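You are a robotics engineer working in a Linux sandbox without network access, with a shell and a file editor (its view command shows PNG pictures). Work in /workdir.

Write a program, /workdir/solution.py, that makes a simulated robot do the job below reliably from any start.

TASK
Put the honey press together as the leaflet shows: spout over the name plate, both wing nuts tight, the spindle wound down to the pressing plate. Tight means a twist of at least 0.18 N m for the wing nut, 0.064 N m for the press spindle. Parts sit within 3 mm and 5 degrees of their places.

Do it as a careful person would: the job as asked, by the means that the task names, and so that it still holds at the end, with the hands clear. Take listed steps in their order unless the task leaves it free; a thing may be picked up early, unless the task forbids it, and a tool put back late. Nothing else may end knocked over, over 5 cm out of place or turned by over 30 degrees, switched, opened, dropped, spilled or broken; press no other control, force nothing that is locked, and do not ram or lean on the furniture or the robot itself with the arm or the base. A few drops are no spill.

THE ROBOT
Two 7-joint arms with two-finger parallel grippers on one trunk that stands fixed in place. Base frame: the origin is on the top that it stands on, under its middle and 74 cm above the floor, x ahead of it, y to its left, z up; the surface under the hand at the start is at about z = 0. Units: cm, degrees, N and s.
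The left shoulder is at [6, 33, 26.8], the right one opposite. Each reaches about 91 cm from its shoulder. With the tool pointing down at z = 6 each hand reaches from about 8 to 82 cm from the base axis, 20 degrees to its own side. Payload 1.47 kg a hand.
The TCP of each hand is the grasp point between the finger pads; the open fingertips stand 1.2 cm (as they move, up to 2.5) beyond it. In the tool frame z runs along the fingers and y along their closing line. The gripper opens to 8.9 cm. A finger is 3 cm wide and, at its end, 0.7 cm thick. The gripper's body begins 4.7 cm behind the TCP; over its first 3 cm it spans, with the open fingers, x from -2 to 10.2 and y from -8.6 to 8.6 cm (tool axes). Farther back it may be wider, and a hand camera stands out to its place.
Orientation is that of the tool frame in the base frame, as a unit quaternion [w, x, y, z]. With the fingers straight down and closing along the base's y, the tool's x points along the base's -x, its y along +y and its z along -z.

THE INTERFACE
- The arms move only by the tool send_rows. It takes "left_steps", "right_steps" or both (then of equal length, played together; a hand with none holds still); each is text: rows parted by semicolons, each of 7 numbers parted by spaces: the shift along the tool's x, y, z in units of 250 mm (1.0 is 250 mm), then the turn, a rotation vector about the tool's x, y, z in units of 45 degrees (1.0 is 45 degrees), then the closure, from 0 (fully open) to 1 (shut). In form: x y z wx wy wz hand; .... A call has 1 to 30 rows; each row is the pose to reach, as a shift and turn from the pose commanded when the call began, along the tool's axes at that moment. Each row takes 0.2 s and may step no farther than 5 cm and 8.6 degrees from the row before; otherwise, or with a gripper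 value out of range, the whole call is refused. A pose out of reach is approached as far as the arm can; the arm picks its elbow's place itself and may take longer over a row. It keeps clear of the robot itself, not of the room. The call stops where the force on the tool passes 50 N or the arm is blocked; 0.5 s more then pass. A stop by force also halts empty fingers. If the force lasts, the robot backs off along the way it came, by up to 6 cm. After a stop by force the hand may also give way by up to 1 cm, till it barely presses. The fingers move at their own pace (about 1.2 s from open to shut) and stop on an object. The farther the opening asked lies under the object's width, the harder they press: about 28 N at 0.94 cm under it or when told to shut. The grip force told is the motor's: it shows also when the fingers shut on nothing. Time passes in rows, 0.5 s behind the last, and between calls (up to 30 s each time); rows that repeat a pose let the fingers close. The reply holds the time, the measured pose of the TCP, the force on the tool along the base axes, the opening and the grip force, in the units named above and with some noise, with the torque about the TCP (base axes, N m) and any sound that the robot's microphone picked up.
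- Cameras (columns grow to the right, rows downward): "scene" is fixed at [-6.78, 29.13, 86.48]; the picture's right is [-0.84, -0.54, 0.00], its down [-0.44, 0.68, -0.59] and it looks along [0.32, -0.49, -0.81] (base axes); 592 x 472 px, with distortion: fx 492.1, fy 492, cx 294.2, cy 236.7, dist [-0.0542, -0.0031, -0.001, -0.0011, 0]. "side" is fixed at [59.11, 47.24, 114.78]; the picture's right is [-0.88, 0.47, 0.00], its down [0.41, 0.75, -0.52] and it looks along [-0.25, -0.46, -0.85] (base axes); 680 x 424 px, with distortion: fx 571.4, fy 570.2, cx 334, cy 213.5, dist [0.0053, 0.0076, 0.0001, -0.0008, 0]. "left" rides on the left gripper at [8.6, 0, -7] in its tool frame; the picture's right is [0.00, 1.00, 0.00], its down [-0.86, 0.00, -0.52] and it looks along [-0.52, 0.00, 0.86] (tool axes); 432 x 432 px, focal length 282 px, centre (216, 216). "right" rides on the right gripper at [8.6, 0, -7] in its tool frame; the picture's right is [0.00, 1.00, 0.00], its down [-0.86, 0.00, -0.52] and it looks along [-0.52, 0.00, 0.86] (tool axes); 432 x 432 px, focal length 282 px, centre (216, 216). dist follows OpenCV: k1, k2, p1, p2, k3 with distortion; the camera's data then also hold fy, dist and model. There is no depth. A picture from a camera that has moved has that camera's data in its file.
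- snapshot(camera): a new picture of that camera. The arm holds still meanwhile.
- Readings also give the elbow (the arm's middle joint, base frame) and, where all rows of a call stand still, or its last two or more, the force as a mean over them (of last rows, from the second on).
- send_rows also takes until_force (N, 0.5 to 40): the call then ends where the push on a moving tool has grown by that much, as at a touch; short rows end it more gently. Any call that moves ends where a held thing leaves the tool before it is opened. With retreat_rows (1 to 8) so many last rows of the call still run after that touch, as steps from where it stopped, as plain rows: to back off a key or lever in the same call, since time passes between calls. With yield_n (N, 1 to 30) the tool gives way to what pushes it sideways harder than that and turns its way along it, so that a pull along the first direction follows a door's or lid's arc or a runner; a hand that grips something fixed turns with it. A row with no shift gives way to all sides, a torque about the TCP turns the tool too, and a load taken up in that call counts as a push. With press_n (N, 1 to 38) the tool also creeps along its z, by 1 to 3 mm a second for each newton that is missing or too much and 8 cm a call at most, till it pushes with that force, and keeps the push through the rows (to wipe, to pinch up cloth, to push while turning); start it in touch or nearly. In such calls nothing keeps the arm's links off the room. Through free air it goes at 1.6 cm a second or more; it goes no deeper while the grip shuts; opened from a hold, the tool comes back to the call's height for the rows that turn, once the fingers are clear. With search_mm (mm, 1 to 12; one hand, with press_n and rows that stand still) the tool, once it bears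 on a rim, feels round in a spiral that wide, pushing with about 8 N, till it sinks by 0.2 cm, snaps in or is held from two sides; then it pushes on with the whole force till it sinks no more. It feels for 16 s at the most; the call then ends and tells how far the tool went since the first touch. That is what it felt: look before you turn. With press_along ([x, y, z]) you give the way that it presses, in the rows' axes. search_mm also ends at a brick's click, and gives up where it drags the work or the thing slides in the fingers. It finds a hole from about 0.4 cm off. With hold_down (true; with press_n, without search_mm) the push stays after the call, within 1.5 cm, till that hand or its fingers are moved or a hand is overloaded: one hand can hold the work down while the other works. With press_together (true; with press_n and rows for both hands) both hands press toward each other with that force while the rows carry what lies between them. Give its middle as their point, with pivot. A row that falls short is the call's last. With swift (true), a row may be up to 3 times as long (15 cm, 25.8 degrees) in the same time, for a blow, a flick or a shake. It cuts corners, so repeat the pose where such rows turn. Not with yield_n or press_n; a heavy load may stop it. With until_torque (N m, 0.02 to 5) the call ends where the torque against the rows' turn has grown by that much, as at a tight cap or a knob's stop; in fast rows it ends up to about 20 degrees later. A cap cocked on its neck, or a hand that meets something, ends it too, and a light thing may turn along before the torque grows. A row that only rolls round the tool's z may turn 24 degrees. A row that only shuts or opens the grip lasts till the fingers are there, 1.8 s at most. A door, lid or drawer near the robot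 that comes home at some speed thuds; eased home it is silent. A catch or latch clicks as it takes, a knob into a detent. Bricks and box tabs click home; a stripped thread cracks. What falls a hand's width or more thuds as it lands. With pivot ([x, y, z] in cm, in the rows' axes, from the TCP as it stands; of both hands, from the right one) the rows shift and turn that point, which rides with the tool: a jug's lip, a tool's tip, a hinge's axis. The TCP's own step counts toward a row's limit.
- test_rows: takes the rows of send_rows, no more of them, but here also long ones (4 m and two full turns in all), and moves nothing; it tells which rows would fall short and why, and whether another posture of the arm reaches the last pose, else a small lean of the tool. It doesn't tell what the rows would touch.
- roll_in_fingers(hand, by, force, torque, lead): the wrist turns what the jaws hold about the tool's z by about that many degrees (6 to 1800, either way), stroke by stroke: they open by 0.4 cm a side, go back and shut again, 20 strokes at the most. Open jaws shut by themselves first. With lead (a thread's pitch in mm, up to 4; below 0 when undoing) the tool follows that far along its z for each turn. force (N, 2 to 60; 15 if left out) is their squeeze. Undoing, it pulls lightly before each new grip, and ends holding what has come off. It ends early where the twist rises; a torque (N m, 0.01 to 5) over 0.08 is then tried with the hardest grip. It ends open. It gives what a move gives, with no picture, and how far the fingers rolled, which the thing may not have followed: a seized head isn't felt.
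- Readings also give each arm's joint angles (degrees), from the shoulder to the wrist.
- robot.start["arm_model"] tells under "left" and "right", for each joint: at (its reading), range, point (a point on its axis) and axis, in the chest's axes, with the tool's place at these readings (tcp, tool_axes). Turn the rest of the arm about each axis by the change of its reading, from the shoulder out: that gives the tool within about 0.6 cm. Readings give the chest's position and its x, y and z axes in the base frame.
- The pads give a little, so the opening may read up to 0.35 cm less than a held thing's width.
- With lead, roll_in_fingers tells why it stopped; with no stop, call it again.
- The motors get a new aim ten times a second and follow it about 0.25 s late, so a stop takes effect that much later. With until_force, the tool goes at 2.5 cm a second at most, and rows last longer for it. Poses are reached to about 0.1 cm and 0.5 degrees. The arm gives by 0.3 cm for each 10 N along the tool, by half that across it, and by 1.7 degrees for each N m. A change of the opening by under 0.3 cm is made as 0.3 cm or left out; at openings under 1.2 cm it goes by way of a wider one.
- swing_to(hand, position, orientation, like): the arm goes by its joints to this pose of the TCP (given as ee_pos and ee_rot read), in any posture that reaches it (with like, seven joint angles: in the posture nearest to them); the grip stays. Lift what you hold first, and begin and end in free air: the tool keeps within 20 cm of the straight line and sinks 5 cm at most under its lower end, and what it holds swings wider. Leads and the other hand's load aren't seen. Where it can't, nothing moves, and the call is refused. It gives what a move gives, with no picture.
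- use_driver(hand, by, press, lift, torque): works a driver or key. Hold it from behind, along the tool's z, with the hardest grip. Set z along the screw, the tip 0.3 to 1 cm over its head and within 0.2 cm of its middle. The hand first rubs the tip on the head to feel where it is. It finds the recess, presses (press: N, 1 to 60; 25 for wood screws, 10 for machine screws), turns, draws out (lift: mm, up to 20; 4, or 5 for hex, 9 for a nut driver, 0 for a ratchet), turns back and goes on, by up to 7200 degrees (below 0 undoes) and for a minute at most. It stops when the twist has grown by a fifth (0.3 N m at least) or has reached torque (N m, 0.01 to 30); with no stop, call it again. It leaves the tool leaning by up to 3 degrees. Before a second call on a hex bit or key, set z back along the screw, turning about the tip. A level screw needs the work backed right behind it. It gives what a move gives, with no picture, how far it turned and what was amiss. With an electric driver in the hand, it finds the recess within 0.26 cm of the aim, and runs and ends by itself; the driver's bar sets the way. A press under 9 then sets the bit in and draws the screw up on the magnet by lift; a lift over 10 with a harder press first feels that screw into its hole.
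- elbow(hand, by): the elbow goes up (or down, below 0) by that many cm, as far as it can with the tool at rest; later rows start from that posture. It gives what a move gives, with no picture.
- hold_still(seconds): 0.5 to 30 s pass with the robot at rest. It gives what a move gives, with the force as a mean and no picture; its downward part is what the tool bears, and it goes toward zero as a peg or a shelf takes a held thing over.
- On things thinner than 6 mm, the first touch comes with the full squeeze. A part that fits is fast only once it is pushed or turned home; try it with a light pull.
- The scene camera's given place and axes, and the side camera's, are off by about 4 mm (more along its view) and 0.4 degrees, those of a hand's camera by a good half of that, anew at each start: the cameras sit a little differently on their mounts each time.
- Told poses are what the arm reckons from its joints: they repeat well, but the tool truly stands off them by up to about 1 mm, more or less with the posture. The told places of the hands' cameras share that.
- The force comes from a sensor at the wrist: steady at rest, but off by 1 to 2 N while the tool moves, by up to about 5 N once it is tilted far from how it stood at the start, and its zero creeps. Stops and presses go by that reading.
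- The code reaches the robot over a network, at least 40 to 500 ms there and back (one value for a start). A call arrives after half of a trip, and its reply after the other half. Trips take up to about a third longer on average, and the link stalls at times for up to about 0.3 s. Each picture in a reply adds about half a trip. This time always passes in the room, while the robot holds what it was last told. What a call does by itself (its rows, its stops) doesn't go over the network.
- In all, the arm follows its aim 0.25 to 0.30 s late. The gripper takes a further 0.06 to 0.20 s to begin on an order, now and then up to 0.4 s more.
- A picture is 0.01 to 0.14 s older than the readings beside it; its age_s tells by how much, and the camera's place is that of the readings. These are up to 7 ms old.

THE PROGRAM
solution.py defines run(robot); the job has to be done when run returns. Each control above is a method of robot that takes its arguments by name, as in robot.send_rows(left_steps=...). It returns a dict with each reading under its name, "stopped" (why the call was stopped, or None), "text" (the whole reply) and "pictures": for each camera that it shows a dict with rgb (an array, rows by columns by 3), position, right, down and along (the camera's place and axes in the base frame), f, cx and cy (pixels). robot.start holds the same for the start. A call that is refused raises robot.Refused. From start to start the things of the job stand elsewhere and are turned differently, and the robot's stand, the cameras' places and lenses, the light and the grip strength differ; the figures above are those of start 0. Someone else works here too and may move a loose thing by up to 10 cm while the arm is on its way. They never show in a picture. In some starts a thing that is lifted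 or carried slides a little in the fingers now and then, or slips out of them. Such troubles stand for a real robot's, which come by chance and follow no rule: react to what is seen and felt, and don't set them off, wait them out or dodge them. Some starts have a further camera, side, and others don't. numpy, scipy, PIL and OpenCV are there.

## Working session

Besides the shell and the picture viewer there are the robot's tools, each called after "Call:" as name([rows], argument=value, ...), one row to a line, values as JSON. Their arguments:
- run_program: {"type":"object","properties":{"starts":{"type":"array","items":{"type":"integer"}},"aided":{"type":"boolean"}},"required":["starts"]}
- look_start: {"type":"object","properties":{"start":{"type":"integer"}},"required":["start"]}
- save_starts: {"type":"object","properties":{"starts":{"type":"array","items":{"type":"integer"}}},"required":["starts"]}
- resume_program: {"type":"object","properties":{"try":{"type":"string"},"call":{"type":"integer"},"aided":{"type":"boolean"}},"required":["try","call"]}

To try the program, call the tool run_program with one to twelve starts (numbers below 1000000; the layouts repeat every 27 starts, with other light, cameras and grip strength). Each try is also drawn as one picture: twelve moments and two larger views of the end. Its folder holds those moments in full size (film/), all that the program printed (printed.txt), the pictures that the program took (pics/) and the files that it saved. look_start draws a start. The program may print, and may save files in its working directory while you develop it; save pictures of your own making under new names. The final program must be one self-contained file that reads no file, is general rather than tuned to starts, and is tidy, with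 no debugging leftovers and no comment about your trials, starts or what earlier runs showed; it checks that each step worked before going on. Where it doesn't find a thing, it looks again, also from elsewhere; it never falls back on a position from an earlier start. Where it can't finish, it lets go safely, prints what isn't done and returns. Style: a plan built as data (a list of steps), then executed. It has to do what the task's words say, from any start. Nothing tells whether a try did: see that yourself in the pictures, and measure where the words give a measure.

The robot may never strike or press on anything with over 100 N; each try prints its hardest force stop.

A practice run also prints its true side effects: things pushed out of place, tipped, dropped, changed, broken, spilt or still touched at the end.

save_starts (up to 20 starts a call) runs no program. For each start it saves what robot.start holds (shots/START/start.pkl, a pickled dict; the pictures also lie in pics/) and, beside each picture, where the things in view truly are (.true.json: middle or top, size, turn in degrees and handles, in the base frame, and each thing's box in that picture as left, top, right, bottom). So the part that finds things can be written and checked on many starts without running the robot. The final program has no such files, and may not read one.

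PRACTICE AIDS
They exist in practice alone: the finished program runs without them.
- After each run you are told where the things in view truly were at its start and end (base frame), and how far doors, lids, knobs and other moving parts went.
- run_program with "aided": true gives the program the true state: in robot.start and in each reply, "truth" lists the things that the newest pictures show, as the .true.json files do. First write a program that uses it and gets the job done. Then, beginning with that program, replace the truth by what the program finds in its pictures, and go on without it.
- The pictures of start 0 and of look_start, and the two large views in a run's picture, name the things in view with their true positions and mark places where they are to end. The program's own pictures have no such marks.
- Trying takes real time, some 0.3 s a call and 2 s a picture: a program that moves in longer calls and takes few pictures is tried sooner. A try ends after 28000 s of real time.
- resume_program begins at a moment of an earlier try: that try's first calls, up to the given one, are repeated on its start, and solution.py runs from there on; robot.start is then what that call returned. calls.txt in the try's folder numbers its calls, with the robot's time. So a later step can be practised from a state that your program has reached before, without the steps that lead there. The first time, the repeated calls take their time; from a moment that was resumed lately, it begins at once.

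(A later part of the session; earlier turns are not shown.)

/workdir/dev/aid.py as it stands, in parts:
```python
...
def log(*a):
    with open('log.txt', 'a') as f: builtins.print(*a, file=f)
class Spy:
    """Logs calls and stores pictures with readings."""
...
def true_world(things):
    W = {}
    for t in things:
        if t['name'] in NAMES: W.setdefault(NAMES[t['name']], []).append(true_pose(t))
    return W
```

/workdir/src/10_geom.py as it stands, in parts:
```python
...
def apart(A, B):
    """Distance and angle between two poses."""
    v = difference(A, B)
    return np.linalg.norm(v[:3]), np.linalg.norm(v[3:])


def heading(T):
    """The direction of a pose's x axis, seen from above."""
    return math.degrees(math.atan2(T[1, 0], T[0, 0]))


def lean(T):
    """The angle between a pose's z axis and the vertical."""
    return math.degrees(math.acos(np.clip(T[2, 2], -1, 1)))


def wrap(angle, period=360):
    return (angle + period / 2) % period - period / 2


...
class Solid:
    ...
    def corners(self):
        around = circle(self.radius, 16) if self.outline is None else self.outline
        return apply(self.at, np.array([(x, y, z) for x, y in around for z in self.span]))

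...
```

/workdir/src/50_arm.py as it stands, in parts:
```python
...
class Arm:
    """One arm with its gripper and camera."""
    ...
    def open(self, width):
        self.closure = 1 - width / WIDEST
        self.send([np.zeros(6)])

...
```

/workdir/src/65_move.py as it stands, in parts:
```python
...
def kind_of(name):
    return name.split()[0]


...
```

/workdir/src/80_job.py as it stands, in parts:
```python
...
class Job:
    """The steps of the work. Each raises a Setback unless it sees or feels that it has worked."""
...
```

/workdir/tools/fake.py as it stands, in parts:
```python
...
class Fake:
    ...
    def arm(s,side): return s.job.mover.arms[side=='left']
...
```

```bash
cd /workdir && cat src/80_job.py src/90_plan.py
```

```text
# ---------------------------------------------------------------------------- the work

@dataclass
class Thread:
    pitch: float
    end: float          # the height of the part when it is wound down
    twist: float        # N m to which it is tightened
    period: float       # the turn after which it offers the same grip
    grip: Grip


@dataclass
class Seat:
    """A part's place in the frame's axes; for a threaded part, the place where the thread takes."""
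    at: np.ndarray
    yaws: tuple         # the turns that it may have there
    entry: float        # how far above its place it first meets the press
    below: str = None   # the part that it is lined up with, if that is not the frame
    thread: Thread = None


ANY = tuple(range(0, 360, 30))
NUT = Thread(0.125, SHOULDER + BAR_TOP, 0.26, 180, Grip(pinch((0, 0, 1.9), 90, 0, 0.45, 0.33), 0.33, 5.4))
SCREW = Thread(0.6, 12.25, 0.14, 60, Grip(pinch((0, 0, 8.4), 30, 0, 1.0, 4.5), 4.5, 6.6))
SEATS = {
    'pan': Seat(shift(z=BASE_TOP), (180,), 0.5),
    'basket': Seat(shift(z=BASE_TOP + PAN_FLOOR), ANY, 0.7, 'pan'),
    'plate': Seat(shift(z=BASE_TOP + PAN_FLOOR + COMB_TOP), ANY, 2.8, 'basket'),
    'bar': Seat(shift(z=SHOULDER), (90, -90), 2.5),
    'nut 1': Seat(shift(0, -POST, STUD_TOP - 0.2), ANY, 0.2, None, NUT),
    'nut 2': Seat(shift(0, POST, STUD_TOP - 0.2), ANY, 0.2, None, NUT),
    'spindle': Seat(shift(z=SHOULDER + BUSH_TOP - 0.6), ANY, 0.6, 'bar', SCREW),
}
HOVER = 0.5         # the gap at which a part is lined up
FIRST_TURN = 45     # a threaded part is turned by so much before it is let go


class Job:
    """The steps of the work. Each raises a Setback unless it sees or feels that it has worked."""

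    def __init__(self, robot):
        self.bench = Bench()
        self.mover = Mover(robot, self.bench)
        self.scout, self.poses = Scout(self.mover), self.bench.poses

    def prepare(self):
        for arm in self.mover.arms:
            arm.move(shift(z=max(0, 38 - arm.tool[2, 3])) @ arm.tool)
        self.scout.survey()
        self.scout.name_plate()

    # ---- taking and putting down

    def picks(self, arm, name, grips, onward):
        """The arm's routes to those of the grips that leave the hand room to go on; best first."""
        T, found = self.scout.pose_of(name), []
        high = lifted(T, bulk(kind_of(name)), self.bench.travel_height())
        for opening in sorted({grip.opening for grip in grips}):
            group = sorted((grip for grip in grips if grip.opening == opening), key=lambda grip: grip.cost)
            openings = opening, min(grip.width for grip in group)
            tools = sampled([[shift(z=4) @ T @ grip.at, T @ grip.at] for grip in group], 1)
            gaps = self.mover.room(arm, [opening]).hand_gap(tools.reshape(-1, 4, 4)).reshape(len(group), -1).min(1)
            room, routes, taken = self.mover.room(arm, openings, [name]), [], set()
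            for k in np.argsort([grip.cost for grip in group] + crowding(gaps)):
                grip = group[k]
                if gaps[k] >= 0 and grip.at[:3, :3].tobytes() not in taken:
                    taken.add(grip.at[:3, :3].tobytes())
                    corners = np.array([route.corners for route in onward(inverse(grip.at))])
                    gap = room.hand_gap(corners.reshape(-1, 4, 4)).reshape(len(corners), -1).min(1).max()
                    if gap >= 0:
                        routes.append(Route([high @ grip.at, T @ grip.at], grip.cost + crowding(gap), grip))
            found += self.mover.plan(arm, routes, openings, [name])
        return sorted(found, key=lambda route: route.cost)

    def choose(self, name, grips, onward):
        """An arm, and its routes to a grip after which it can run one of the routes onward(load)."""
        for arm in self.mover.arms:
            picks, totals = self.picks(arm, name, grips, onward), {}
            for pick in picks:
                grip, load = pick.choice, inverse(pick.choice.at)
                if grip not in totals and len(totals) < 8 and pick.cost + 1.5 < min(totals.values(), default=np.inf):
                    puts = self.mover.plan(arm, onward(load), (grip.opening, grip.width), [name], (name, load, pick.posture))
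                    totals[grip] = pick.cost + puts[0].cost if puts else np.inf
            if min(totals.values(), default=np.inf) < np.inf:
                return arm, [pick for pick in picks if pick.choice is min(totals, key=totals.get)]
        raise NoRoom(f'there is no room to take the {kind_of(name)}')

    def above(self, name, grip):
        """The tool pose with the fingertips just over a part, straight above a grip."""
        T = self.poses[name]
        top = max(solid.corners[:, 2].max() for solid in shape_of(name, T))
        tips = apply(T @ grip.at, finger_spheres(grip.opening)[:, :3])[:, 2].min()
        return shift(z=top + 1.5 - tips) @ T @ grip.at

    def lower(self, arm, goal):
        if arm.feel(goal) > 0.3:
            raise Setback(f'something is in the way of the {arm.side} hand')

    def clasp(self, arm, name, grip):
        arm.open(0)
        arm.rest()
        if abs(arm.opening - grip.width) > min(0.6, 0.1 + grip.width / 5):
            raise Setback(f'the fingers did not close on the {kind_of(name)}')

    def take(self, name, grips, onward):
        arm, routes = self.choose(name, grips, onward)
        grip = routes[0].choice
        arm.open(grip.opening)
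        self.mover.start(arm, routes)
        for _ in range(2):
            self.scout.refit(name, [arm.picture()], (0.3, 0.3, 0.06, 0.3, 0.3, 3))
            self.lower(arm, self.above(name, grip))
        arm.move(self.above(name, grip), exact=True)
        self.lower(arm, self.poses[name] @ grip.at)
        self.clasp(arm, name, grip)
        arm.held, arm.load, arm.grip = name, inverse(grip.at), grip
        self.scout.mounted.discard(name)
        self.mover.rise(arm)
        self.scout.in_hand(arm, arm.picture())
        return arm

    def let_go(self, arm):
        self.poses[arm.held], arm.held = arm.tool @ arm.load, None
        arm.open(arm.grip.opening)
        self.mover.rise(arm)

    def free_spots(self, name, attitudes):
        """Poses on the table that are well clear of all else, each with the cost of its attitude."""
        frame = self.poses['frame'][:3, 3]
        places = np.array([(x, y, 1.0) for x in range(18, 50, 3) for y in frame[1] + np.arange(-30, 31, 3)])
        room = np.min([solid.distance(places) for solid in self.bench.solids([name])[1:] + self.scout.robot], 0)
        best = np.argsort(np.linalg.norm(places - frame, axis=1) / 20 - np.minimum(room, 11))[:12:3]
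        spots = []
        for rank, attitude in enumerate(pose(axes=T[:3, :3]) for T in attitudes):
            corners = np.concatenate([solid.corners for solid in shape_of(name, attitude)])
            attitude = shift(*-corners.mean(0)[:2], -corners[:, 2].min()) @ attitude
            spots += [(standing(x, y, 0, yaw) @ attitude, 0.4 * rank) for x, y, _ in places[best] for yaw in range(0, 360, 45)]
        return spots

    def ways_down(self, spots, load):
        return [Route([T @ inverse(load)], cost) for T, cost in spots]

    def put_down(self, arm, spots):
        route = self.mover.go(arm, self.ways_down(spots, arm.load), (arm.opening, arm.grip.opening))
        self.lower(arm, shift(z=1) @ route.corners[-1])
        if arm.feel(shift(z=-0.5) @ route.corners[-1], 0.1, 3) > 1.1:
            raise Setback(f'the {kind_of(arm.held)} does not reach the table')
        self.let_go(arm)

    def make_room(self, name):
        """Moves a part out into the open. A lying nut is stood up there, if the grip allows it."""
        T, attitudes = self.poses[name], [self.poses[name]]
        grips = rough_grips(kind_of(name), T)
        if kind_of(name) == 'nut' and lean(T) > 25:
            side = math.copysign(1, T[2, 1])
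            attitudes = [turn('x', side * 90)]
            across = [grip for grip in grips if abs(grip.at[0, 1]) > 0.98]
            with contextlib.suppress(NoRoom):
                return self.move_aside(name, across, [turn('x', side * angle) for angle in (5, 15, 25)])
        self.move_aside(name, grips, attitudes)

    def move_aside(self, name, grips, attitudes):
        spots = self.free_spots(name, attitudes)
        self.put_down(self.take(name, grips, lambda load: self.ways_down(spots, load)), spots)

    def clear_way(self, name):
        """Moves a small part aside now if the built-up press would leave no room to take it."""
        self.scout.inspect(name)
        now = dict(self.poses)
        try:
            for part in ('pan', 'basket', 'plate', 'bar'):
                self.poses[part] = self.place_of(part, SEATS[part].yaws[0])
            self.choose(name, fitting_grips(kind_of(name), now[name]), lambda load: self.ways_on(name, load))
            return
        except NoRoom:
            pass
        finally:
            self.poses.update(now)
        with contextlib.suppress(NoRoom):
            self.make_room(name)

    # ---- putting parts on the press

    def place_of(self, name, yaw):
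        seat = SEATS[name]
        T = self.poses['frame'] @ seat.at
        x, y, _ = apply(self.poses[seat.below], np.array([0, 0, seat.entry])) if seat.below else T[:3, 3]
        return standing(x, y, T[2, 3], heading(T) + yaw)

    def ways_on(self, name, load):
        seat, at = SEATS[name], inverse(load)
        turns = (0, -FIRST_TURN) if seat.thread else (0,)
        return [Route([shift(z=seat.entry + HOVER) @ self.place_of(name, yaw) @ at]
                      + [self.place_of(name, yaw + more) @ at for more in turns], 0, yaw) for yaw in seat.yaws]

    def line_up(self, arm, yaw):
        """Brings the held part just over its place, going by pictures that show them both."""
        name, seat = arm.held, SEATS[arm.held]
        for _ in range(5):
            view = arm.picture()
            self.scout.in_hand(arm, view)
            self.scout.refit_press([view])
            if seat.below:
                self.scout.refit(seat.below, [view], (0.06, 0.06, 0.02, 0.05, 0.05, 0.3), (3, 2))
            hover = shift(z=seat.entry + HOVER) @ self.place_of(name, yaw)
            off = difference(hover, arm.tool @ arm.load)
            if np.linalg.norm(off[:2]) < 0.04 and abs(off[2]) < 0.2 and np.linalg.norm(off[3:]) < 0.8:
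                return
            if off[2] > 2:
                self.lower(arm, shift(z=1) @ hover @ inverse(arm.load))
            arm.move(hover @ inverse(arm.load), step=0.5, exact=True)

    def press(self, arm, force, unloaded):
        """The options for a call that presses straight down; unloaded is the reading in free air."""
        return {'press_n': float(np.clip(force + unloaded[2], 1, 15)), 'press_along': (-arm.tool[2, :3]).tolist()}

    def insert(self, arm, yaw, search):
        """Lowers the lined-up part; tells whether it went home, or for a thread, whether it holds."""
        seat, place = SEATS[arm.held], self.place_of(arm.held, yaw)
        hover, unloaded = arm.tool, arm.reading('force')

        def height():
            return (arm.tool @ arm.load)[2, 3] - place[2, 3]

        def sink():
            arm.feel(shift(z=-0.4 - height()) @ arm.tool, 0.07 if seat.thread else 0.14, 4)

        sink()
        if search and height() > seat.entry - 0.3:
            arm.send([np.zeros(6)] * 2, search_mm=4, **self.press(arm, 6, unloaded))
            sink()
        if seat.thread:
            arm.orbit((arm.tool @ arm.load)[:3, 3], FIRST_TURN, 0, 5, **self.press(arm, 5, unloaded))
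            arm.rest()
            home = height() < 0.3 and arm.feel(shift(z=0.8) @ arm.tool, 0.07, 4) > 0.35
        else:
            home = height() < 0.25
        if not home:
            arm.feel(shift(z=hover[2, 3] - arm.tool[2, 3]) @ arm.tool, 0.2, 8)
            arm.move(hover)
        return home

    def mount(self, name):
        """Takes a part and sets it in its place, or starts it on its thread."""
        def onward(load):
            return self.ways_on(name, load)

        for moved in range(3):
            if name in SMALL:
                self.scout.inspect(name)
            try:
                arm = self.take(name, fitting_grips(kind_of(name), self.scout.pose_of(name)), onward)
                break
            except NoRoom:
                if moved == 2:
                    raise
                self.make_room(name)
        yaw = self.mover.go(arm, onward(arm.load), (arm.opening, arm.grip.opening)).choice
        for search in (False, True, True):
            self.line_up(arm, yaw)
            if self.insert(arm, yaw, search):
                self.let_go(arm)
                return self.check(name)
        raise Setback(f'the {kind_of(name)} does not go into its place')

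    def check(self, name):
        """Looks from two sides whether a part that was let go sits in its place."""
        seat = SEATS[name]
        _, views = self.scout.close_views(name, 22)
        self.scout.refit_press(views)
        T = self.scout.refit(name, views, (0.2, 0.2, 0.15, 1, 1, 10 if seat.thread else 2))
        off = difference(self.poses['frame'] @ seat.at, T)
        turned = min(abs(wrap(heading(T) - heading(self.poses['frame']) - yaw)) for yaw in seat.yaws)
        if np.linalg.norm(off[:2]) > 0.27 or off[2] > 0.25 or lean(T) > 3.5 or (seat.yaws != ANY and turned > 3):
            raise Setback(f'the {kind_of(name)} does not sit in its place')
        self.scout.mounted.add(name)

    # ---- threads

    def reach_round(self, name):
        """Brings a hand over a threaded part and finds its axis from both ends of a stroke.

        Gives the arm and the part's heading at which a stroke ends.
        """
        thread, T = SEATS[name].thread, self.poses[name]
        grip, (x, y, z) = thread.grip, T[:3, 3]
        routes = [Route([standing(x, y, height, yaw - turned) @ grip.at
                         for height, turned in ((z, 0), (z, 95), (thread.end, 190))], 0, yaw - 185) for yaw in ANY]
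        arm = self.mover.arms[0]
        arm.open(grip.opening)
        route = self.mover.go(arm, routes, (grip.opening, grip.width), [name])
        self.lower(arm, shift(z=2.5) @ route.corners[2])
        views = [arm.picture()]
        arm.roll(180)
        views.append(arm.picture())
        T = self.scout.refit(name, views, (0.2, 0.2, 0.1, 0.3, 0.3, 10))
        ahead = 185 - (route.choice + 185 - heading(T)) % thread.period
        self.poses[name] = standing(*T[:3, 3], route.choice + ahead)
        arm.roll(5 - ahead)
        arm.move(shift(z=2) @ self.poses[name] @ grip.at, exact=True)
        self.lower(arm, self.poses[name] @ grip.at)
        return arm, route.choice

    def wind(self, name):
        """Winds a started part down stroke by stroke, and tightens it in small steps."""
        thread = SEATS[name].thread
        grip, snug = thread.grip, False
        arm, last = self.reach_round(name)

        def ahead():
            return wrap(heading(self.poses[name]) - last - 90) + 90

        def screw(angle, **options):
            before, T = heading(arm.tool), self.poses[name]
            reply = arm.orbit(T[:3, 3], angle, thread.pitch, **options)
            turned = wrap(before - heading(arm.tool) - 90) + 90
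            self.poses[name] = shift(z=-thread.pitch * turned / 360) @ T @ turn('z', -turned)
            return reply

        while self.poses[name][2, 3] > thread.end - 0.35:
            arm.move(self.poses[name] @ grip.at, exact=True)
            arm.rest()
            free = arm.reading('ft_torque')[2]
            self.clasp(arm, name, grip)
            if not snug and ahead() > 3:
                snug = bool(screw(ahead(), until_torque=0.06)['stopped'])
            while snug and ahead() > 3:
                screw(3)
                arm.rest()
                if arm.reading('ft_torque')[2] - free >= thread.twist:
                    arm.open(grip.opening)
                    self.mover.rise(arm)
                    return self.check_wound(name)
            arm.open(grip.opening)
            arm.roll(-180)
            self.poses[name] = self.poses[name] @ turn('z', 180)
        raise Setback(f'the {kind_of(name)} does not get tight')

    def check_wound(self, name):
        _, views = self.scout.close_views(name, 20)
        self.scout.refit_press(views)
        T = self.scout.refit(name, views, (0.1, 0.1, 0.2, 0.3, 0.3, 10))
        if T[2, 3] - self.poses['frame'][2, 3] > SEATS[name].thread.end + 0.25:
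            raise Setback(f'the {kind_of(name)} is not wound down')

    # ---- setbacks

    def clear_hands(self):
        """Puts down what is held, opens the fingers and lifts the hands."""
        for arm in self.mover.arms:
            arm.rest()
            if arm.held and arm.opening < arm.grip.width / 2:
                arm.held = None
            if arm.held:
                self.put_down(arm, [(self.poses[arm.held], -3), *self.free_spots(arm.held, [self.poses[arm.held]])])
            arm.open(max(arm.opening + 1, 2.6) if arm.reading('grasp_force') > 5 else arm.opening)
            self.mover.rise(arm)

    def recover(self):
        self.clear_hands()
        if 'frame' in self.poses:
            self.scout.survey()


# ---------------------------------------------------------------------------- the plan

@dataclass
class Step:
    title: str
    action: object
    parts: tuple = ()


PLAN = [
    Step('find the press and its parts', Job.prepare),
    Step('see that the first wing nut stays within reach', Job.clear_way, ('nut 1',)),
    Step('see that the second wing nut stays within reach', Job.clear_way, ('nut 2',)),
    Step('see that the spindle stays within reach', Job.clear_way, ('spindle',)),
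    Step('set the drip pan in the frame, spout over the name plate', Job.mount, ('pan',)),
    Step('stand the basket in the pan', Job.mount, ('basket',)),
    Step('lay the pressing plate in the basket', Job.mount, ('plate',)),
    Step('put the cross bar on the posts', Job.mount, ('bar',)),
    Step('start the first wing nut', Job.mount, ('nut 1',)),
    Step('tighten the first wing nut', Job.wind, ('nut 1',)),
    Step('start the second wing nut', Job.mount, ('nut 2',)),
    Step('tighten the second wing nut', Job.wind, ('nut 2',)),
    Step('start the spindle in the bar', Job.mount, ('spindle',)),
    Step('wind the spindle down to the plate', Job.wind, ('spindle',)),
]
ATTEMPTS = 5


def carry_out(job, step):
    """Tries a step until it has worked; tells whether it has."""
    for attempt in range(ATTEMPTS):
        try:
            if attempt:
                job.recover()
            step.action(job, *step.parts)
            return True
        except Setback as setback:
            print(f'{step.title}: {setback}')
    return False


def run(robot):
    job = Job(robot)
    left = list(itertools.dropwhile(lambda step: carry_out(job, step), PLAN))
    with contextlib.suppress(Setback):
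        job.clear_hands()
    print('Not done: ' + '; '.join(step.title for step in left) if left else 'The honey press is assembled.')
```

```bash
cd /workdir && cat tools/fake.py tools/lay.py tools/dry.sh tools/build.sh dev/aid.py tools/dv.py tools/pk.py
```

```text
# kinematic dry run of the whole job on a layout (no vision, no contact)
exec(open('/workdir/tools/lay.py').read())
import time
class Fake:
    class Refused(Exception): pass
    def __init__(s,st):
        s.start=pickle.load(open(f'/workdir/shots/{st}/start.pkl','rb')); s.r={k:v for k,v in s.start.items() if k.startswith(('left_','right_'))}; s.n=0; s.job=None; s.worst=9; s.swings=0
    def arm(s,side): return s.job.mover.arms[side=='left']
    def setq(s,side,q):
        T=s.arm(side).chain.frames(q)[0,7]; x,y,z,w=Rotation.from_matrix(T[:3,:3]).as_quat()
        s.r.update({side+'_joint angles':list(q),side+'_ee_pos':list(T[:3,3]),side+'_ee_rot':[w,x,y,z]})
    def reply(s): s.n+=1; return dict(s.r,stopped=None)
    def watch(s,side,q):
        a=s.arm(side); B=a.chain.body(q,s.r[side+'_gripper_width']); B=B[len(a.chain.spheres[0]):]
        g=room_gap(B[None,:,:3],B[:,3],s.true.solids()[1:3]+shape_of('leaflet',s.true.poses['leaflet'])+s.true.clutter)[0]
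        if g<s.worst and s.n>6: s.worst=g; s.where=s.step+side[0]+str(s.n)
    def send_rows(s,**kw):
        side='left' if 'left_steps' in kw else 'right'; a=s.arm(side); q=a.joints[None]; T0=a.tool; prev=T0
        for row in kw[side+'_steps'].split(';'):
            v=np.array(row.split(),float); T=T0@nudge(np.r_[v[:3]*25,v[3:6]*45]); d,an=apart(prev,T); prev=T
            assert d<=5 and (an<=8.6 or (an<=24 and not v[:5].any())),(d,an)
            q,miss=a.chain.track(q,T[None],3); q=np.clip(q,*a.chain.limits); s.watch(side,q[0])
        s.setq(side,q[0]); w=WIDEST*(1-v[6]); s.r[side+'_gripper_width']=w if w>0.01 else s.width
        return s.reply()
    def swing_to(s,hand,like,**kw):
        for q in np.linspace(s.arm(hand).joints,like,12): s.watch(hand,q)
        s.setq(hand,np.array(like)); s.swings+=1; return s.reply()
    def hold_still(s,**kw): return s.reply()
class V:
    def __init__(s,arm): s.arm=arm
Arm.picture=lambda s: V(s)
Scout.refit=lambda s,name,*a,**k: s.poses[name]
Scout.refit_press=Scout.in_hand=lambda s,*a,**k: None
Scout.inspect=lambda s,name: s.close_views(name,18 if kind_of(name)=='nut' else 22)
def insert(s,arm,yaw,search):
    arm.move(s.place_of(arm.held,yaw)@inverse(arm.load))
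    if SEATS[arm.held].thread: arm.orbit((arm.tool@arm.load)[:3,3],FIRST_TURN,0,5)
    return True
Job.insert=insert
def wind(s,name):
    arm,last=s.reach_round(name); T=s.poses[name]; arm.orbit(T[:3,3],wrap(heading(T)-last-90)+90,0); arm.roll(-180); T[2,3]=SEATS[name].thread.end; s.mover.rise(arm); s.scout.close_views(name,20)
Job.wind=wind
_clasp=Job.clasp
def clasp(s,arm,name,grip):
    arm.robot.width=grip.width; arm.robot.out.append('%s%s%d'%(name[0]+name[-1],arm.side[0].upper(),180-lean(arm.tool))+('(w%.1f)'%grip.width if name in SMALL and grip.width<3.9 else '')); _clasp(s,arm,name,grip)
Job.clasp=clasp
def put_down(s,arm,places):
    route=s.mover.go(arm,s.ways_down(places,arm.load),(arm.opening,arm.grip.opening)); arm.move(route.corners[-1]); n=arm.held; s.let_go(arm); T=s.poses[n]; arm.robot.out.append('ASIDE%.0f'%lean(T))
    if lean(T)<30: s.poses[n]=standing(*T[:2,3],0,heading(T))
Job.put_down=put_down
def dry(st,verbose=False):
    r=Fake(st); job=r.job=Job(r); r.true,_=layout(st); r.out=[]; t0=time.time(); r.step='prepare'
    for a in job.mover.arms: r.setq(a.side,a.joints); a.rest()
    try:
        for a in job.mover.arms: a.move(shift(z=max(0,38-a.tool[2,3]))@a.tool)
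        arm=job.mover.arms[0]; n=0
        for x,y,az in STATIONS:
            with contextlib.suppress(NoRoom):
                job.mover.look(arm,(x,max(y,job.bench.corner[1]+15),0),{52:0,46:1},{24:0,12:.7},around(az)); n+=1
                job.bench.corner=r.true.corner.copy()
        job.poses['frame']=F=r.true.poses['frame']
        for az in (-90,0,90,180):
            with contextlib.suppress(NoRoom): job.mover.look(arm,apply(F,np.array([0,0,4])),{30:0,35:1},{0:0,10:1},around(az)); n+=10
        r.out+=['views%d'%n]*(n<46); job.poses.update({k:v.copy() for k,v in r.true.poses.items()}); job.bench.clutter=r.true.clutter; job.scout.calibrated=set(job.mover.arms)
        for step in PLAN[1:]:
            r.step=step.title; t1=time.time(); r.out+=['|']*(step.parts==('pan',))
            getattr(job,step.action.__name__)(*step.parts)
            if verbose: print(step.title,'%.1fs'%(time.time()-t1),r.n,arm.joints)
    except Setback as e: r.out.append('FAIL %s: %s'%(r.step,e))
    print(st,'%.0fs calls %d swings %d gap %.1f(%s)'%(time.time()-t0,r.n,r.swings,r.worst,r.where[-12:]),' '.join(r.out),flush=True)
    return job
if __name__=='__main__':
    for st in map(int,sys.argv[1:]): dry(st,'QUIET' not in os.environ)
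def why(job,name,grips):
    T=job.poses[name]; high=lifted(T,bulk(kind_of(name)),job.bench.travel_height()); print(name,T[:3,3],'lean %.0f roll %.0f axis %.0f'%(lean(T),np.degrees(np.arcsin(T[2,0])),heading(T@turn('y',-90))))
    for g in grips:
        op=(g.opening,g.width); tools=sampled([[high@g.at,T@g.at]],1)[0]; out=[]
        for arm in job.mover.arms:
            room=job.mover.room(arm,op,[name]); gap=room.hand_gap(tools)
            if arm.side=='right':
                S={'table':room.solids[:1],'wall':room.solids[1:3],'clutter':job.bench.clutter,**{n:shape_of(n,P) for n,P in job.poses.items() if n!=name}}
                d={(n,w):room_gap(carried(tools,sp),sp[:,3],s).min() for n,s in S.items() for w,sp in (('body',room.body),('fing',room.fingers))}
                out.append('tilt %.0f w%.1f gap %.2f '%(180-lean(T@g.at),g.width,gap.min())+' '.join('%s/%s %.2f'%(*k,v) for k,v in d.items() if v<(.7 if k[1]=='body' else .08)))
            if gap.min()>=0:
                q,miss=arm.chain.track(arm.chain.random_postures(200),np.tile(T@g.at,(200,1,1)),30,1e-2); q=wrap(q); c=arm.chain.clearance(q,room); k=np.argmax(c-100*miss)
                out.append('%s ik %.1f n%d plan %d'%(arm.side[0],c[k]-100*miss[k],np.sum((c>0)&(miss<.1)),len(job.mover.plan(arm,[Route([high@g.at,T@g.at])],op,[name]))))
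        print('  ',' | '.join(out))
# offline layouts for the planner
exec(open('/workdir/tools/dv.py').read())
import pickle
class NoRobot:
    class Refused(Exception): pass
    def __init__(s,st): s.start=pickle.load(open(f'/workdir/shots/{st}/start.pkl','rb'))
def layout(st):
    b=Bench(); W=true_world(truth(st))
    for k,L in W.items():
        for i,T in enumerate(L): b.poses[k if k!='nut' else f'nut {i+1}']=T
    b.poses.update({n:T for (k,n),T in pickle.load(open('/workdir/tmp/fitted.pkl','rb')).items() if k==st})
    x,y=b.poses['frame'][:2,3]
    b.corner=np.array([x+39.5,y-37.5])
    b.clutter=[tube(t['size'][0]/2,(0,t['size'][2]),at=shift(*t['centre'][:2])) for t in truth(st) if t['name'] not in NAMES]
    m=Mover(NoRobot(st),b)
    return b,m
def setq(arm,q):
    T=arm.chain.frames(np.array(q,float))[0,7]; x,y,z,w=Rotation.from_matrix(T[:3,:3]).as_quat()
    arm.readings.update({arm.side+'_joint angles':list(q),arm.side+'_ee_pos':list(T[:3,3]),arm.side+'_ee_rot':[w,x,y,z]})
#!/bin/bash
cd /workdir; export OMP_NUM_THREADS=1
L=("$@"); [ ${#L[@]} -eq 0 ] && L=($(seq 0 26))
A=(); B=(); for i in "${!L[@]}"; do if ((i%2)); then B+=(${L[$i]}); else A+=(${L[$i]}); fi; done
(QUIET=1 timeout 1500 python3 tools/fake.py "${A[@]}" > tmp/d1.txt 2>&1 & QUIET=1 timeout 1500 python3 tools/fake.py "${B[@]}" > tmp/d2.txt 2>&1; wait); sort -n tmp/d1.txt tmp/d2.txt | cut -c1-230
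#!/bin/bash
cd /workdir; cat src/*.py "$@" > solution.py; python3 -c "import ast;ast.parse(open('solution.py').read())" && wc -l solution.py

# ---- development helpers
import pickle, time, re
np.set_printoptions(precision=2, suppress=True, linewidth=170)
import builtins
def log(*a):
    with open('log.txt', 'a') as f: builtins.print(*a, file=f)
class Spy:
    """Logs calls and stores pictures with readings."""
    def __init__(s, robot):
        s._r = robot; s.start = robot.start; s.Refused = robot.Refused; s.n = 0; s.last = dict(robot.start); s.tag = ''; s.quiet = False; s.extra = {}
    def __getattr__(s, fn):
        def f(**kw):
            r = getattr(s._r, fn)(**kw); s.n += 1
            s.last.update({k: v for k, v in r.items() if k != 'pictures'})
            if fn == 'snapshot':
                pickle.dump({'pic': r['pictures'][kw['camera']], 'tag': s.tag, 'cam': kw['camera'], 'extra': s.extra, 'reply': {k: v for k, v in s.last.items() if k not in ('pictures', 'arm_model')}}, open('s%04d_%s.pkl' % (s.n, s.tag), 'wb'))
                return r
            side = kw.get('hand') or ('left' if 'left_steps' in kw else 'right')
            odd = [l for l in r['text'].split('\n') if l and not re.match(r'(time|left_|right_|chest|stops so far|hardest press|(left|right) joints allow)', l)]
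            opts = {k: v for k, v in kw.items() if 'steps' not in k and k not in ('position', 'orientation', 'like', 'hand')}
            if 'time' in r and (not s.quiet or odd or r['stopped']):
                log('  #%d t%.0f %s %s %s p%s F%s T%s w%.2f g%.0f' % (s.n, r['time'], fn, side[0], opts or '', r[side + '_ee_pos'], r[side + '_force'], r[side + '_ft_torque'], r[side + '_gripper_width'], r[side + '_grasp_force']),
                      ('dq %.1f' % np.abs(np.array(kw['like']) - r[side + '_joint angles']).max()) if 'like' in kw else '', ('STOP ' + str(r['stopped'])[:75]) if r['stopped'] else '', ' | '.join(l for l in odd if l != r['stopped']))
            return r
        return f
NAMES = {'drip pan': 'pan', 'comb basket': 'basket', 'pressing plate': 'plate', 'cross bar': 'bar', 'wing nut': 'nut', 'press spindle': 'spindle', 'spindle rest': 'rest', 'honey press frame': 'frame', 'honey press leaflet': 'leaflet'}
def true_pose(t):
    k = NAMES[t['name']]; c = t['centre']; yaw = t['yaw']
    if k == 'frame': return standing(c[0], c[1], 0, yaw + 90)
    if k == 'leaflet': return standing(c[0], c[1], 0, yaw + 90)
    if k == 'pan': return standing(c[0], c[1], c[2] - 1.5, yaw - 90) @ shift(-1.5)
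    return standing(*c, yaw) @ turn('x', t['tilt']) @ shift(z=-t['size'][2] / 2)
def true_world(things):
    W = {}
    for t in things:
        if t['name'] in NAMES: W.setdefault(NAMES[t['name']], []).append(true_pose(t))
    return W
import glob,json,sys,os
os.chdir('/workdir'); sys.path.insert(0,'/workdir/tools')
exec(''.join(open(f).read() for f in sorted(glob.glob('/workdir/src/*.py')))+open('/workdir/dev/aid.py').read())
from pk import load,bgr
from mont import mont
class FakeArm:
    def __init__(s,side): s.side=side; s.mount=np.zeros(6); s.opening=8.88
def views(run,pat='s*'):
    arms={n:FakeArm(n) for n in('left','right')}; V=[]
    for d in load(run,pat):
        if d['cam'] in arms:
            a=arms[d['cam']]; a.opening=d['reply'].get(d['cam']+'_gripper_width',8.88)
            v=View(d['pic'],a); v.tag=d['tag']; v.d=d; v.n=int(os.path.basename(d['file'])[1:].split('_')[0]); V.append(v)
    return V
def overlay(v,items,size=600,pad=12,crop=True):
    px=[v.outline(s,inverse(v.camera)@T,step=3)[1] for s,T in items]
    A=np.concatenate(px) if px else []
    if crop and len(A): c=(A.min(0)+A.max(0))/2; h=(A.max(0)-A.min(0)).max()/2+pad
    else: c=v.middle; h=216
    k=size/(2*h); M=np.array([[k,0,size/2-k*c[0]],[0,k,size/2-k*c[1]]])
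    im=cv2.warpAffine(np.uint8(v.rgb[...,::-1]),M,(size,size),flags=cv2.INTER_CUBIC)
    for j,P in enumerate(px):
        for p in P@M[:,:2].T+M[:,2]: cv2.circle(im,(int(p[0]*16),int(p[1]*16)),14,[(255,0,0),(255,0,255),(0,255,0)][j%3],-1,cv2.LINE_AA,4)
    return im
def truth(st):
    th={}
    for f in glob.glob(f'shots/{st}/pics/*.true.json'):
        for t in json.load(open(f))['things']: th[(t['name'],tuple(t['centre']))]=t
    return list(th.values())
RUNS=sorted(os.path.basename(r) for r in glob.glob('runs/01[23]_*'))
import pickle,glob,cv2,numpy as np,sys
sys.path.insert(0,'/workdir/tools')
from mont import mont
def load(run,pat='s*'):
    return [dict(pickle.load(open(f,'rb')),file=f) for f in sorted(glob.glob(f'/workdir/runs/{run}*/{pat}.pkl'))]
def bgr(d): return np.ascontiguousarray(np.asarray(d['pic']['rgb'])[...,::-1])
```

```bash
cd /workdir && cat > dev/trace.py <<'EOF'

# ---- development wrapper
import traceback
_run = run
def _truth(spy):
    return true_world(spy.last.get('truth') or []) if spy.last.get('truth') else {}
def _fmt(T):
    return '%s h%.1f l%.1f' % (T[:3, 3], heading(T), lean(T))
def _err(spy, name, T):
    L = _truth(spy).get(kind_of(name))
    if not L: return ''
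    P = min(L, key=lambda P: apart(P, T)[0])
    return 'err%s dh%.1f' % (T[:3, 3] - P[:3, 3], wrap(heading(T) - heading(P), 180))
def _trace(cls, name, after=None):
    f = getattr(cls, name)
    def g(self, *a, **k):
        SPY.depth += 1; t0 = time.process_time()
        if after is None: log('%s> %s %s' % ('>' * SPY.depth, name, [x for x in a if isinstance(x, (str, int, float))])); SPY.tag = name
        try:
            r = f(self, *a, **k)
            if after: after(self, r, *a)
            return r
        except Setback as e:
            log('%s! %s: %s' % ('!' * SPY.depth, name, e)); raise
        finally:
            SPY.depth -= 1
    setattr(cls, name, g)
_fit_pose = fit_pose
def fit_pose(*a, **k):
    SPY.fit = _fit_pose(*a, **k); return SPY.fit
def _sup(): return 'sup %.2f n%d d%s' % (SPY.fit.support, SPY.fit.count, SPY.fit.values)
for n in ('prepare', 'clear_way', 'mount', 'take', 'put_down', 'make_room', 'line_up', 'insert', 'check', 'reach_round', 'wind', 'check_wound', 'recover', 'clear_hands', 'let_go', 'final_check'):
    if hasattr(Job, n): _trace(Job, n)
for n in ('survey', 'calibrate', 'name_plate', 'inspect'):
    _trace(Scout, n)
_trace(Scout, 'refit', lambda s, r, name, *a: log('    refit', name, _fmt(r), _sup(), _err(SPY, name, r)))
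_trace(Scout, 'refit_press', lambda s, r, *a: log('    refit press', _fmt(s.poses['frame']), _sup(), _err(SPY, 'frame', s.poses['frame'])))
_trace(Scout, 'in_hand', lambda s, r, arm, *a: log('    in hand', arm.held, _fmt(arm.tool @ arm.load), _sup(), _err(SPY, arm.held, arm.tool @ arm.load)))
_trace(Scout, 'inspect', lambda s, r, name: log('    inspected', name, _fmt(s.poses[name]), _err(SPY, name, s.poses[name])))
_trace(Scout, 'calibrate', lambda s, r, arm: log('    mount', arm.mount))
_trace(Scout, 'survey', lambda s, r: [log('    found', n, _fmt(T)) for n, T in s.poses.items()] + [log('    corner', s.bench.corner, 'clutter', [(c.at[:2, 3], round(c.radius, 1)) for c in s.bench.clutter])])
_trace(Job, 'choose', lambda s, r, name, *a: log('    chose', name, r[0].side, 'tilt %.0f w%.1f' % (180 - lean(r[1][0].corners[-1]), r[1][0].choice.width), 'q', r[1][0].posture.round()))
_picture = Arm.picture
def picture(self):
    SPY.extra = {'poses': dict(SPY.job.poses), 'mount': self.mount, 'held': self.held, 'load': self.load, 'corner': SPY.job.bench.corner, 'mounted': set(SPY.job.scout.mounted)}
    return _picture(self)
Arm.picture = picture
_init = Job.__init__
def init(self, robot):
    _init(self, robot); SPY.job = self
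Job.__init__ = init
def run(robot):
    global SPY
    SPY = Spy(robot); SPY.depth = 0
    try: _run(SPY)
    except Exception:
        log(traceback.format_exc()); print(traceback.format_exc()[-600:])
    print('calls', SPY.n, 'cpu %.0f' % time.process_time())
EOF
python3 - <<'EOF'
import re
p='/workdir/src/80_job.py'; s=open(p).read()
s=s.replace("""                if gaps[k] >= 0 and grip.at[:3, :3].tobytes() not in taken:
                    taken.add(grip.at[:3, :3].tobytes())
""","""                if gaps[k] >= 0 and grip.at[:3, :3].tobytes() not in taken:
""").replace("""                    if gap >= 0:
                        routes.append(""","""                    if gap >= 0:
                        taken.add(grip.at[:3, :3].tobytes())
                        routes.append(""")
open(p,'w').write(s)
EOF
tools/build.sh dev/aid.py dev/trace.py; (tools/dry.sh 0 12 14 18 > tmp/dry.txt 2>&1 &)
```

```text
1871 solution.py
```

Call:
run_program(starts=[1,2,8,11], aided=true)

```text
start 1: the program ran to its end; ended at 498 s after 347 calls; force stops 0; side effects: none; picture: runs/014_start1/film.png
truly, at the start (base frame, cm): drip pan middle [29.4, 21.9, 1.5], turned -161.0 degrees; comb basket middle [17.5, -26.3, 4.0], turned 115.0 degrees; pressing plate middle [36.5, -39.2, 2.4], turned -166.0 degrees; cross bar middle [44.4, 10.2, 1.2], turned -88.0 degrees; wing nut middle [31.7, 8.8, 0.9], turned 45.0 degrees; wing nut middle [44.2, -28.7, 1.9], turned 172.0 degrees; press spindle middle [44.9, -23.8, 5.4], turned 82.0 degrees; honey press leaflet middle [60.8, 0.0, 13.3], turned -90.0 degrees; honey press frame middle [33.0, -10.5, 8.0], turned -90.0 degrees; spindle rest middle [44.9, -23.8, 2.0], turned -98.0 degrees; feed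 lid middle [41.5, 39.0, 5.0], turned 90.0 degrees; cone strainer middle [27.0, 39.5, 4.0], turned -90.0 degrees
truly, at the end (base frame, cm): drip pan middle [31.6, -10.5, 3.3], turned -91.0 degrees; comb basket middle [31.1, -43.7, 4.3], turned 24.0 degrees; pressing plate middle [37.4, -39.2, 2.4], turned -164.0 degrees; cross bar middle [44.4, 10.2, 1.2], turned -88.0 degrees; wing nut middle [31.7, 8.8, 0.9], turned 45.0 degrees; wing nut middle [44.2, -28.7, 1.9], turned 172.0 degrees; press spindle middle [44.9, -23.8, 5.4], turned 82.0 degrees; feed lid middle [41.5, 39.0, 5.0], turned 90.0 degrees; spindle rest middle [44.9, -23.8, 2.0], turned -98.0 degrees
see that the first wing nut stays within reach: the nut is no longer where it was
stand the basket in the pan: the right arm was stopped: stopped in row 11 (right hand): the held thing left the tool; the commanded pose is now the measured one
stand the basket in the pan: the basket is not in sight
stand the basket in the pan: the basket is not in sight
stand the basket in the pan: the basket is not in sight
stand the basket in the pan: the basket is not in sight
Not done: stand the basket in the pan; lay the pressing plate in the basket; put the cross bar on the posts; start the first wing nut; tighten the first wing nut; start the second wing nut; tighten the second wing nut; start the spindle in the bar; wind the spindle down to the plate
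calls 347 cpu 66

start 2: the program ran to its end; ended at 1752 s after 1126 calls; force stops 0; side effects: none; picture: runs/014_start2/film.png
truly, at the start (base frame, cm): drip pan middle [19.6, 10.3, 1.5], turned 168.0 degrees; comb basket middle [14.4, -20.7, 4.0], turned 2.0 degrees; pressing plate middle [28.7, -32.6, 2.4], turned 28.0 degrees; cross bar middle [37.0, 13.9, 1.2], turned 85.0 degrees; wing nut middle [46.3, -31.4, 0.9], turned -131.0 degrees; wing nut middle [38.5, -29.0, 0.9], turned 145.0 degrees; press spindle middle [46.1, -5.5, 2.0], turned -145.0 degrees; honey press leaflet middle [61.9, -10.5, 13.3], turned -90.0 degrees; spindle rest middle [46.2, -13.5, 2.0], turned -90.0 degrees; honey press frame middle [33.0, -10.5, 8.0], turned -90.0 degrees
truly, at the end (base frame, cm): drip pan middle [31.5, -10.5, 3.3], turned -90.0 degrees; comb basket middle [33.1, -10.6, 6.2], turned -27.0 degrees; pressing plate middle [33.1, -10.6, 9.8], turned -2.0 degrees; cross bar middle [33.0, -10.4, 14.7], turned 90.0 degrees; wing nut middle [33.0, -2.7, 16.1], turned 6.0 degrees; wing nut middle [33.0, -18.3, 16.1], turned 61.0 degrees; press spindle middle [45.7, -5.7, 2.0], turned -168.0 degrees; honey press leaflet middle [61.9, -10.5, 13.3], turned -90.0 degrees; spindle rest middle [46.2, -13.5, 2.0], turned -90.0 degrees; honey press frame middle [33.0, -10.5, 8.0], turned -90.0 degrees; feed lid middle [41.5, 39.0, 5.0], turned 90.0 degrees
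start the spindle in the bar: the frame is no longer where it was
start the spindle in the bar: the frame is no longer where it was
start the spindle in the bar: the bar is no longer where it was
start the spindle in the bar: the bar is no longer where it was
start the spindle in the bar: the bar is no longer where it was
Not done: start the spindle in the bar; wind the spindle down to the plate
calls 1126 cpu 79

start 8: the program ran to its end; ended at 2052 s after 1311 calls; force stops 0; side effects: none; picture: runs/014_start8/film.png
truly, at the start (base frame, cm): drip pan middle [33.1, 16.3, 1.5], turned 69.0 degrees; comb basket middle [38.4, -33.2, 4.0], turned 75.0 degrees; pressing plate middle [16.6, -8.8, 2.4], turned -125.0 degrees; cross bar middle [20.1, 4.1, 1.2], turned 175.0 degrees; wing nut middle [45.6, 2.4, 0.9], turned 177.0 degrees; wing nut middle [24.5, -33.4, 0.9], turned 35.0 degrees; press spindle middle [45.0, -20.3, 2.1], turned -97.0 degrees; spindle rest middle [45.0, -12.9, 2.0], turned -94.0 degrees; honey press frame middle [33.0, -10.5, 8.0], turned -90.0 degrees; honey press leaflet middle [61.4, -10.2, 13.3], turned -91.0 degrees; feed lid middle [41.5, 39.0, 5.0], turned 90.0 degrees; cone strainer middle [27.0, 39.5, 4.0], turned -90.0 degrees
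truly, at the end (base frame, cm): drip pan middle [31.5, -10.6, 3.3], turned -89.0 degrees; comb basket middle [33.0, -10.5, 6.2], turned 11.0 degrees; pressing plate middle [33.1, -10.5, 9.8], turned -125.0 degrees; cross bar middle [33.0, -10.6, 14.7], turned 89.0 degrees; wing nut middle [33.0, -18.3, 16.1], turned 2.0 degrees; wing nut middle [33.0, -2.7, 16.1], turned 67.0 degrees; press spindle middle [33.0, -10.6, 19.9], turned -106.0 degrees; honey press leaflet middle [61.2, -11.8, 13.3], turned -94.0 degrees; spindle rest middle [45.0, -12.9, 2.0], turned -94.0 degrees; feed lid middle [41.5, 39.0, 5.0], turned 90.0 degrees
set the drip pan in the frame, spout over the name plate: the right arm was stopped: stopped in row 11 (right hand): the held thing left the tool; the commanded pose is now the measured one
set the drip pan in the frame, spout over the name plate: the pan does not go into its place
set the drip pan in the frame, spout over the name plate: the pan does not reach the table
set the drip pan in the frame, spout over the name plate: the right arm was stopped: stopped in row 1 (right hand): the held thing left the tool; the commanded pose is now the measured one
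start the spindle in the bar: the bar is no longer where it was
start the spindle in the bar: the spindle does not sit in its place
start the spindle in the bar: the spindle is no longer where it was
start the spindle in the bar: the spindle is no longer where it was
start the spindle in the bar: the spindle is no longer where it was
Not done: start the spindle in the bar; wind the spindle down to the plate
calls 1311 cpu 91

start 11: the program ran to its end; ended at 935 s after 683 calls; force stops 0; side effects: none; picture: runs/014_start11/film.png
truly, at the start (base frame, cm): drip pan middle [24.8, 11.0, 1.5], turned -85.0 degrees; comb basket middle [18.7, -23.0, 4.0], turned 168.0 degrees; pressing plate middle [44.8, -27.6, 2.4], turned -81.0 degrees; cross bar middle [43.3, 11.7, 1.2], turned -92.0 degrees; wing nut middle [20.8, -5.2, 0.9], turned -67.0 degrees; wing nut middle [33.1, -39.5, 0.9], turned -116.0 degrees; press spindle middle [45.5, -11.3, 5.4], turned 92.0 degrees; honey press frame middle [33.0, -10.5, 8.0], turned -90.0 degrees; honey press leaflet middle [61.1, -9.2, 13.3], turned -90.0 degrees; spindle rest middle [45.5, -11.3, 2.0], turned -88.0 degrees; feed lid middle [41.5, 39.0, 5.0], turned 90.0 degrees; cone strainer middle [27.0, 39.5, 4.0], turned -90.0 degrees
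truly, at the end (base frame, cm): drip pan middle [31.5, -10.4, 3.3], turned -92.0 degrees; comb basket middle [33.1, -10.4, 6.2], turned 77.0 degrees; pressing plate middle [33.0, -10.4, 9.8], turned -81.0 degrees; cross bar middle [33.0, -10.5, 14.7], turned -90.0 degrees; wing nut middle [20.8, -5.2, 0.9], turned -67.0 degrees; wing nut middle [33.1, -39.5, 0.9], turned -116.0 degrees; press spindle middle [45.5, -11.3, 5.4], turned 92.0 degrees; feed lid middle [41.5, 39.0, 5.0], turned 90.0 degrees
set the drip pan in the frame, spout over the name plate: the right arm was stopped: stopped in row 6 (right hand): the held thing left the tool; the commanded pose is now the measured one
set the drip pan in the frame, spout over the name plate: the right arm was stopped: stopped in row 5 (right hand): the held thing left the tool; the commanded pose is now the measured one
start the first wing nut: the right arm did not reach its posture
start the first wing nut: the right arm did not reach its posture
start the first wing nut: the right arm did not reach its posture
start the first wing nut: the right arm did not reach its posture
start the first wing nut: the right arm did not reach its posture
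Not done: start the first wing nut; tighten the first wing nut; start the second wing nut; tighten the second wing nut; start the spindle in the bar; wind the spindle down to the plate
calls 683 cpu 90
```

```bash
cd /workdir && cat tmp/dry.txt; ls runs/014_start1 | head -20; grep -n -B22 -A12 "left the tool" runs/014_start1/log.txt | cut -c1-220 | head -80
```

```text
0 65s calls 371 swings 26 gap 1.9(wing nutr193) n1R0(w3.9) ASIDE90 | pnR0 btR14 peR0 brR0 n1R0 ASIDE25 n1R0 n2R29 seR29 ASIDE74 seR0
12 59s calls 350 swings 35 gap 1.9(hin reachr42) n1R0(w3.9) ASIDE90 n2R29(w2.2) ASIDE90 | pnR0 btR14 peR0 brR0 n1R29 n2R0 seR0
14 88s calls 343 swings 14 gap 0.9(ame plater81) n1R14(w1.2) ASIDE90 | pnR15 btR14 peR0 brR0 n1R0 ASIDE25 n1R0 n2R0 seR1
18 92s calls 327 swings 31 gap -3.1( the barr302) n1R0 ASIDE25 | pnR14 btR0 peR15 brR0 n1R29 n2R0 seR14
calls.txt
film
film.png
log.txt
pics
printed.txt
s0009_survey.pkl
s0014_survey.pkl
s0019_survey.pkl
s0024_survey.pkl
s0029_survey.pkl
s0034_survey.pkl
s0039_calibrate.pkl
s0044_calibrate.pkl
s0049_calibrate.pkl
s0054_calibrate.pkl
s0059_name_plate.pkl
s0065_inspect.pkl
s0071_inspect.pkl
s0082_survey.pkl
214-  #181 t270 swing_to r  p[32.55, -11.0, 22.65] F[0.4, -0.5, -0.1] T[0.08, 0.05, 0.01] w2.59 g0 dq 0.8  
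215-  #182 t270 send_rows r  p[32.54, -10.88, 22.78] F[0.3, -0.6, -0.2] T[0.1, 0.05, 0.01] w2.59 g0   
216-  #183 t272 send_rows r  p[32.39, -10.95, 15.96] F[0.0, -0.4, 0.1] T[0.06, 0.01, 0.01] w2.59 g0   
217-  #184 t273 hold_still r {'seconds': 0.5} p[32.4, -10.97, 15.98] F[0.3, -0.6, 0.1] T[0.1, 0.04, 0.01] w2.59 g0   
218-    refit press [ 33.04 -10.56  -0.34] h-0.0 l0.1 sup 0.54 n730 d[-0.01  0.02 -0.34 -0.12  0.    0.12] err[ 0.04 -0.06 -0.34] dh-0.0
219-    refit pan [ 33.12 -10.6    1.52] h179.3 l0.2 sup 0.62 n648 d[-0.03 -0.    0.05  0.13 -0.07 -0.48] err[ 0.02 -0.07 -0.28] dh0.3
220->> take ['basket']
221-  #186 t275 send_rows r  p[32.46, -10.97, 22.75] F[0.3, -0.8, -0.4] T[0.13, 0.04, 0.01] w2.59 g0   
222-    chose basket right tilt 30 w0.5 q [-27. -57.  40. 140.   8. 107. 123.]
223-  #187 t279 send_rows r  p[32.46, -10.98, 22.7] F[0.3, -0.6, -0.3] T[0.11, 0.04, 0.0] w2.59 g0   
224-  #188 t281 send_rows r  p[21.37, -28.21, 29.12] F[0.5, -0.2, -0.3] T[0.05, 0.08, -0.01] w2.59 g0   
225-  #189 t282 send_rows r  p[21.38, -28.22, 29.11] F[0.5, -0.2, -0.3] T[0.06, 0.09, -0.02] w2.59 g0   
226-  #190 t283 hold_still r {'seconds': 0.5} p[21.38, -28.21, 29.11] F[0.6, -0.2, -0.3] T[0.06, 0.09, -0.02] w2.59 g0   
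227-    refit basket [ 17.46 -26.46  -0.07] h0.0 l0.0 sup 0.58 n107 d[-0.21 -0.16 -0.04 -0.01 -0.02  0.  ] err[-0.04 -0.16 -0.07] dh65.0
228-  #192 t291 send_rows r {'until_force': 6} p[21.03, -28.44, 11.93] F[0.3, -0.2, -0.4] T[0.06, 0.06, 0.0] w2.59 g0   
229-  #193 t292 hold_still r {'seconds': 0.5} p[21.03, -28.44, 11.95] F[0.4, -0.4, -0.2] T[0.1, 0.06, -0.01] w2.59 g0   
230-    refit basket [ 17.43 -26.4   -0.27] h0.0 l0.1 sup 0.63 n169 d[-0.03  0.06 -0.19 -0.03 -0.07  0.  ] err[-0.07 -0.1  -0.27] dh65.0
231-  #195 t293 send_rows r {'until_force': 6} p[21.08, -28.26, 11.7] F[0.3, -0.4, -0.4] T[0.07, 0.06, -0.02] w2.59 g0   
232-  #196 t294 send_rows r  p[21.08, -28.29, 11.69] F[0.3, -0.2, -0.2] T[0.07, 0.05, -0.01] w2.59 g0   
233-  #197 t296 send_rows r {'until_force': 6} p[21.08, -28.3, 8.53] F[0.3, -0.2, -0.1] T[0.07, 0.04, 0.0] w2.59 g0   
234-  #198 t297 send_rows r  p[21.09, -28.34, 8.52] F[0.2, -0.5, -0.2] T[-0.14, -0.01, 0.02] w0.63 g24   
235-  #199 t298 hold_still r {'seconds': 0.5} p[21.09, -28.33, 8.52] F[0.2, -0.9, -0.2] T[-0.15, -0.01, 0.01] w0.63 g24   
236:  #200 t301 send_rows r  p[21.19, -28.38, 29.18] F[0.3, -0.3, -0.2] T[0.07, 0.05, 0.0] w0.00 g19  STOP stopped in row 11 (right hand): the held thing left the tool; the commanded the right upper arm leant on somethin
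237:!! take: the right arm was stopped: stopped in row 11 (right hand): the held thing left the tool; the commanded pose is now the measured one
238->> recover []
239->>> clear_hands []
240-  #201 t302 hold_still r {'seconds': 0.5} p[21.19, -28.38, 29.17] F[0.4, -0.1, -0.2] T[0.05, 0.07, 0.0] w0.00 g20   
241-  #202 t304 send_rows r  p[21.19, -28.38, 29.17] F[0.3, -0.3, -0.2] T[0.07, 0.06, 0.0] w2.59 g0   
242-  #203 t305 hold_still r {'seconds': 0.5} p[21.19, -28.38, 29.17] F[0.4, -0.2, -0.1] T[0.06, 0.06, 0.0] w2.59 g0   
243-  #204 t306 send_rows l  p[39.07, 38.8, 47.81] F[-0.2, 0.5, 0.0] T[-0.07, -0.03, -0.01] w8.89 g0   
244->>>> survey []
245-  #205 t308 send_rows r  p[21.19, -28.38, 29.16] F[0.4, -0.2, -0.2] T[0.06, 0.06, 0.0] w8.89 g0   
246-  #206 t310 swing_to r  p[42.91, -32.16, 42.14] F[0.3, -0.2, -0.3] T[0.04, 0.07, 0.02] w8.89 g0 dq 0.2  
247-  #207 t311 send_rows r  p[42.89, -32.14, 42.12] F[0.4, -0.2, -0.6] T[0.05, 0.09, 0.01] w8.89 g0   
248-  #208 t312 send_rows r  p[42.89, -32.11, 42.11] F[0.6, -0.2, -0.6] T[0.04, 0.12, 0.02] w8.89 g0   
249-  #209 t313 hold_still r {'seconds': 0.5} p[42.89, -32.12, 42.11] F[0.4, -0.2, -0.5] T[0.04, 0.09, 0.02] w8.89 g0   
```

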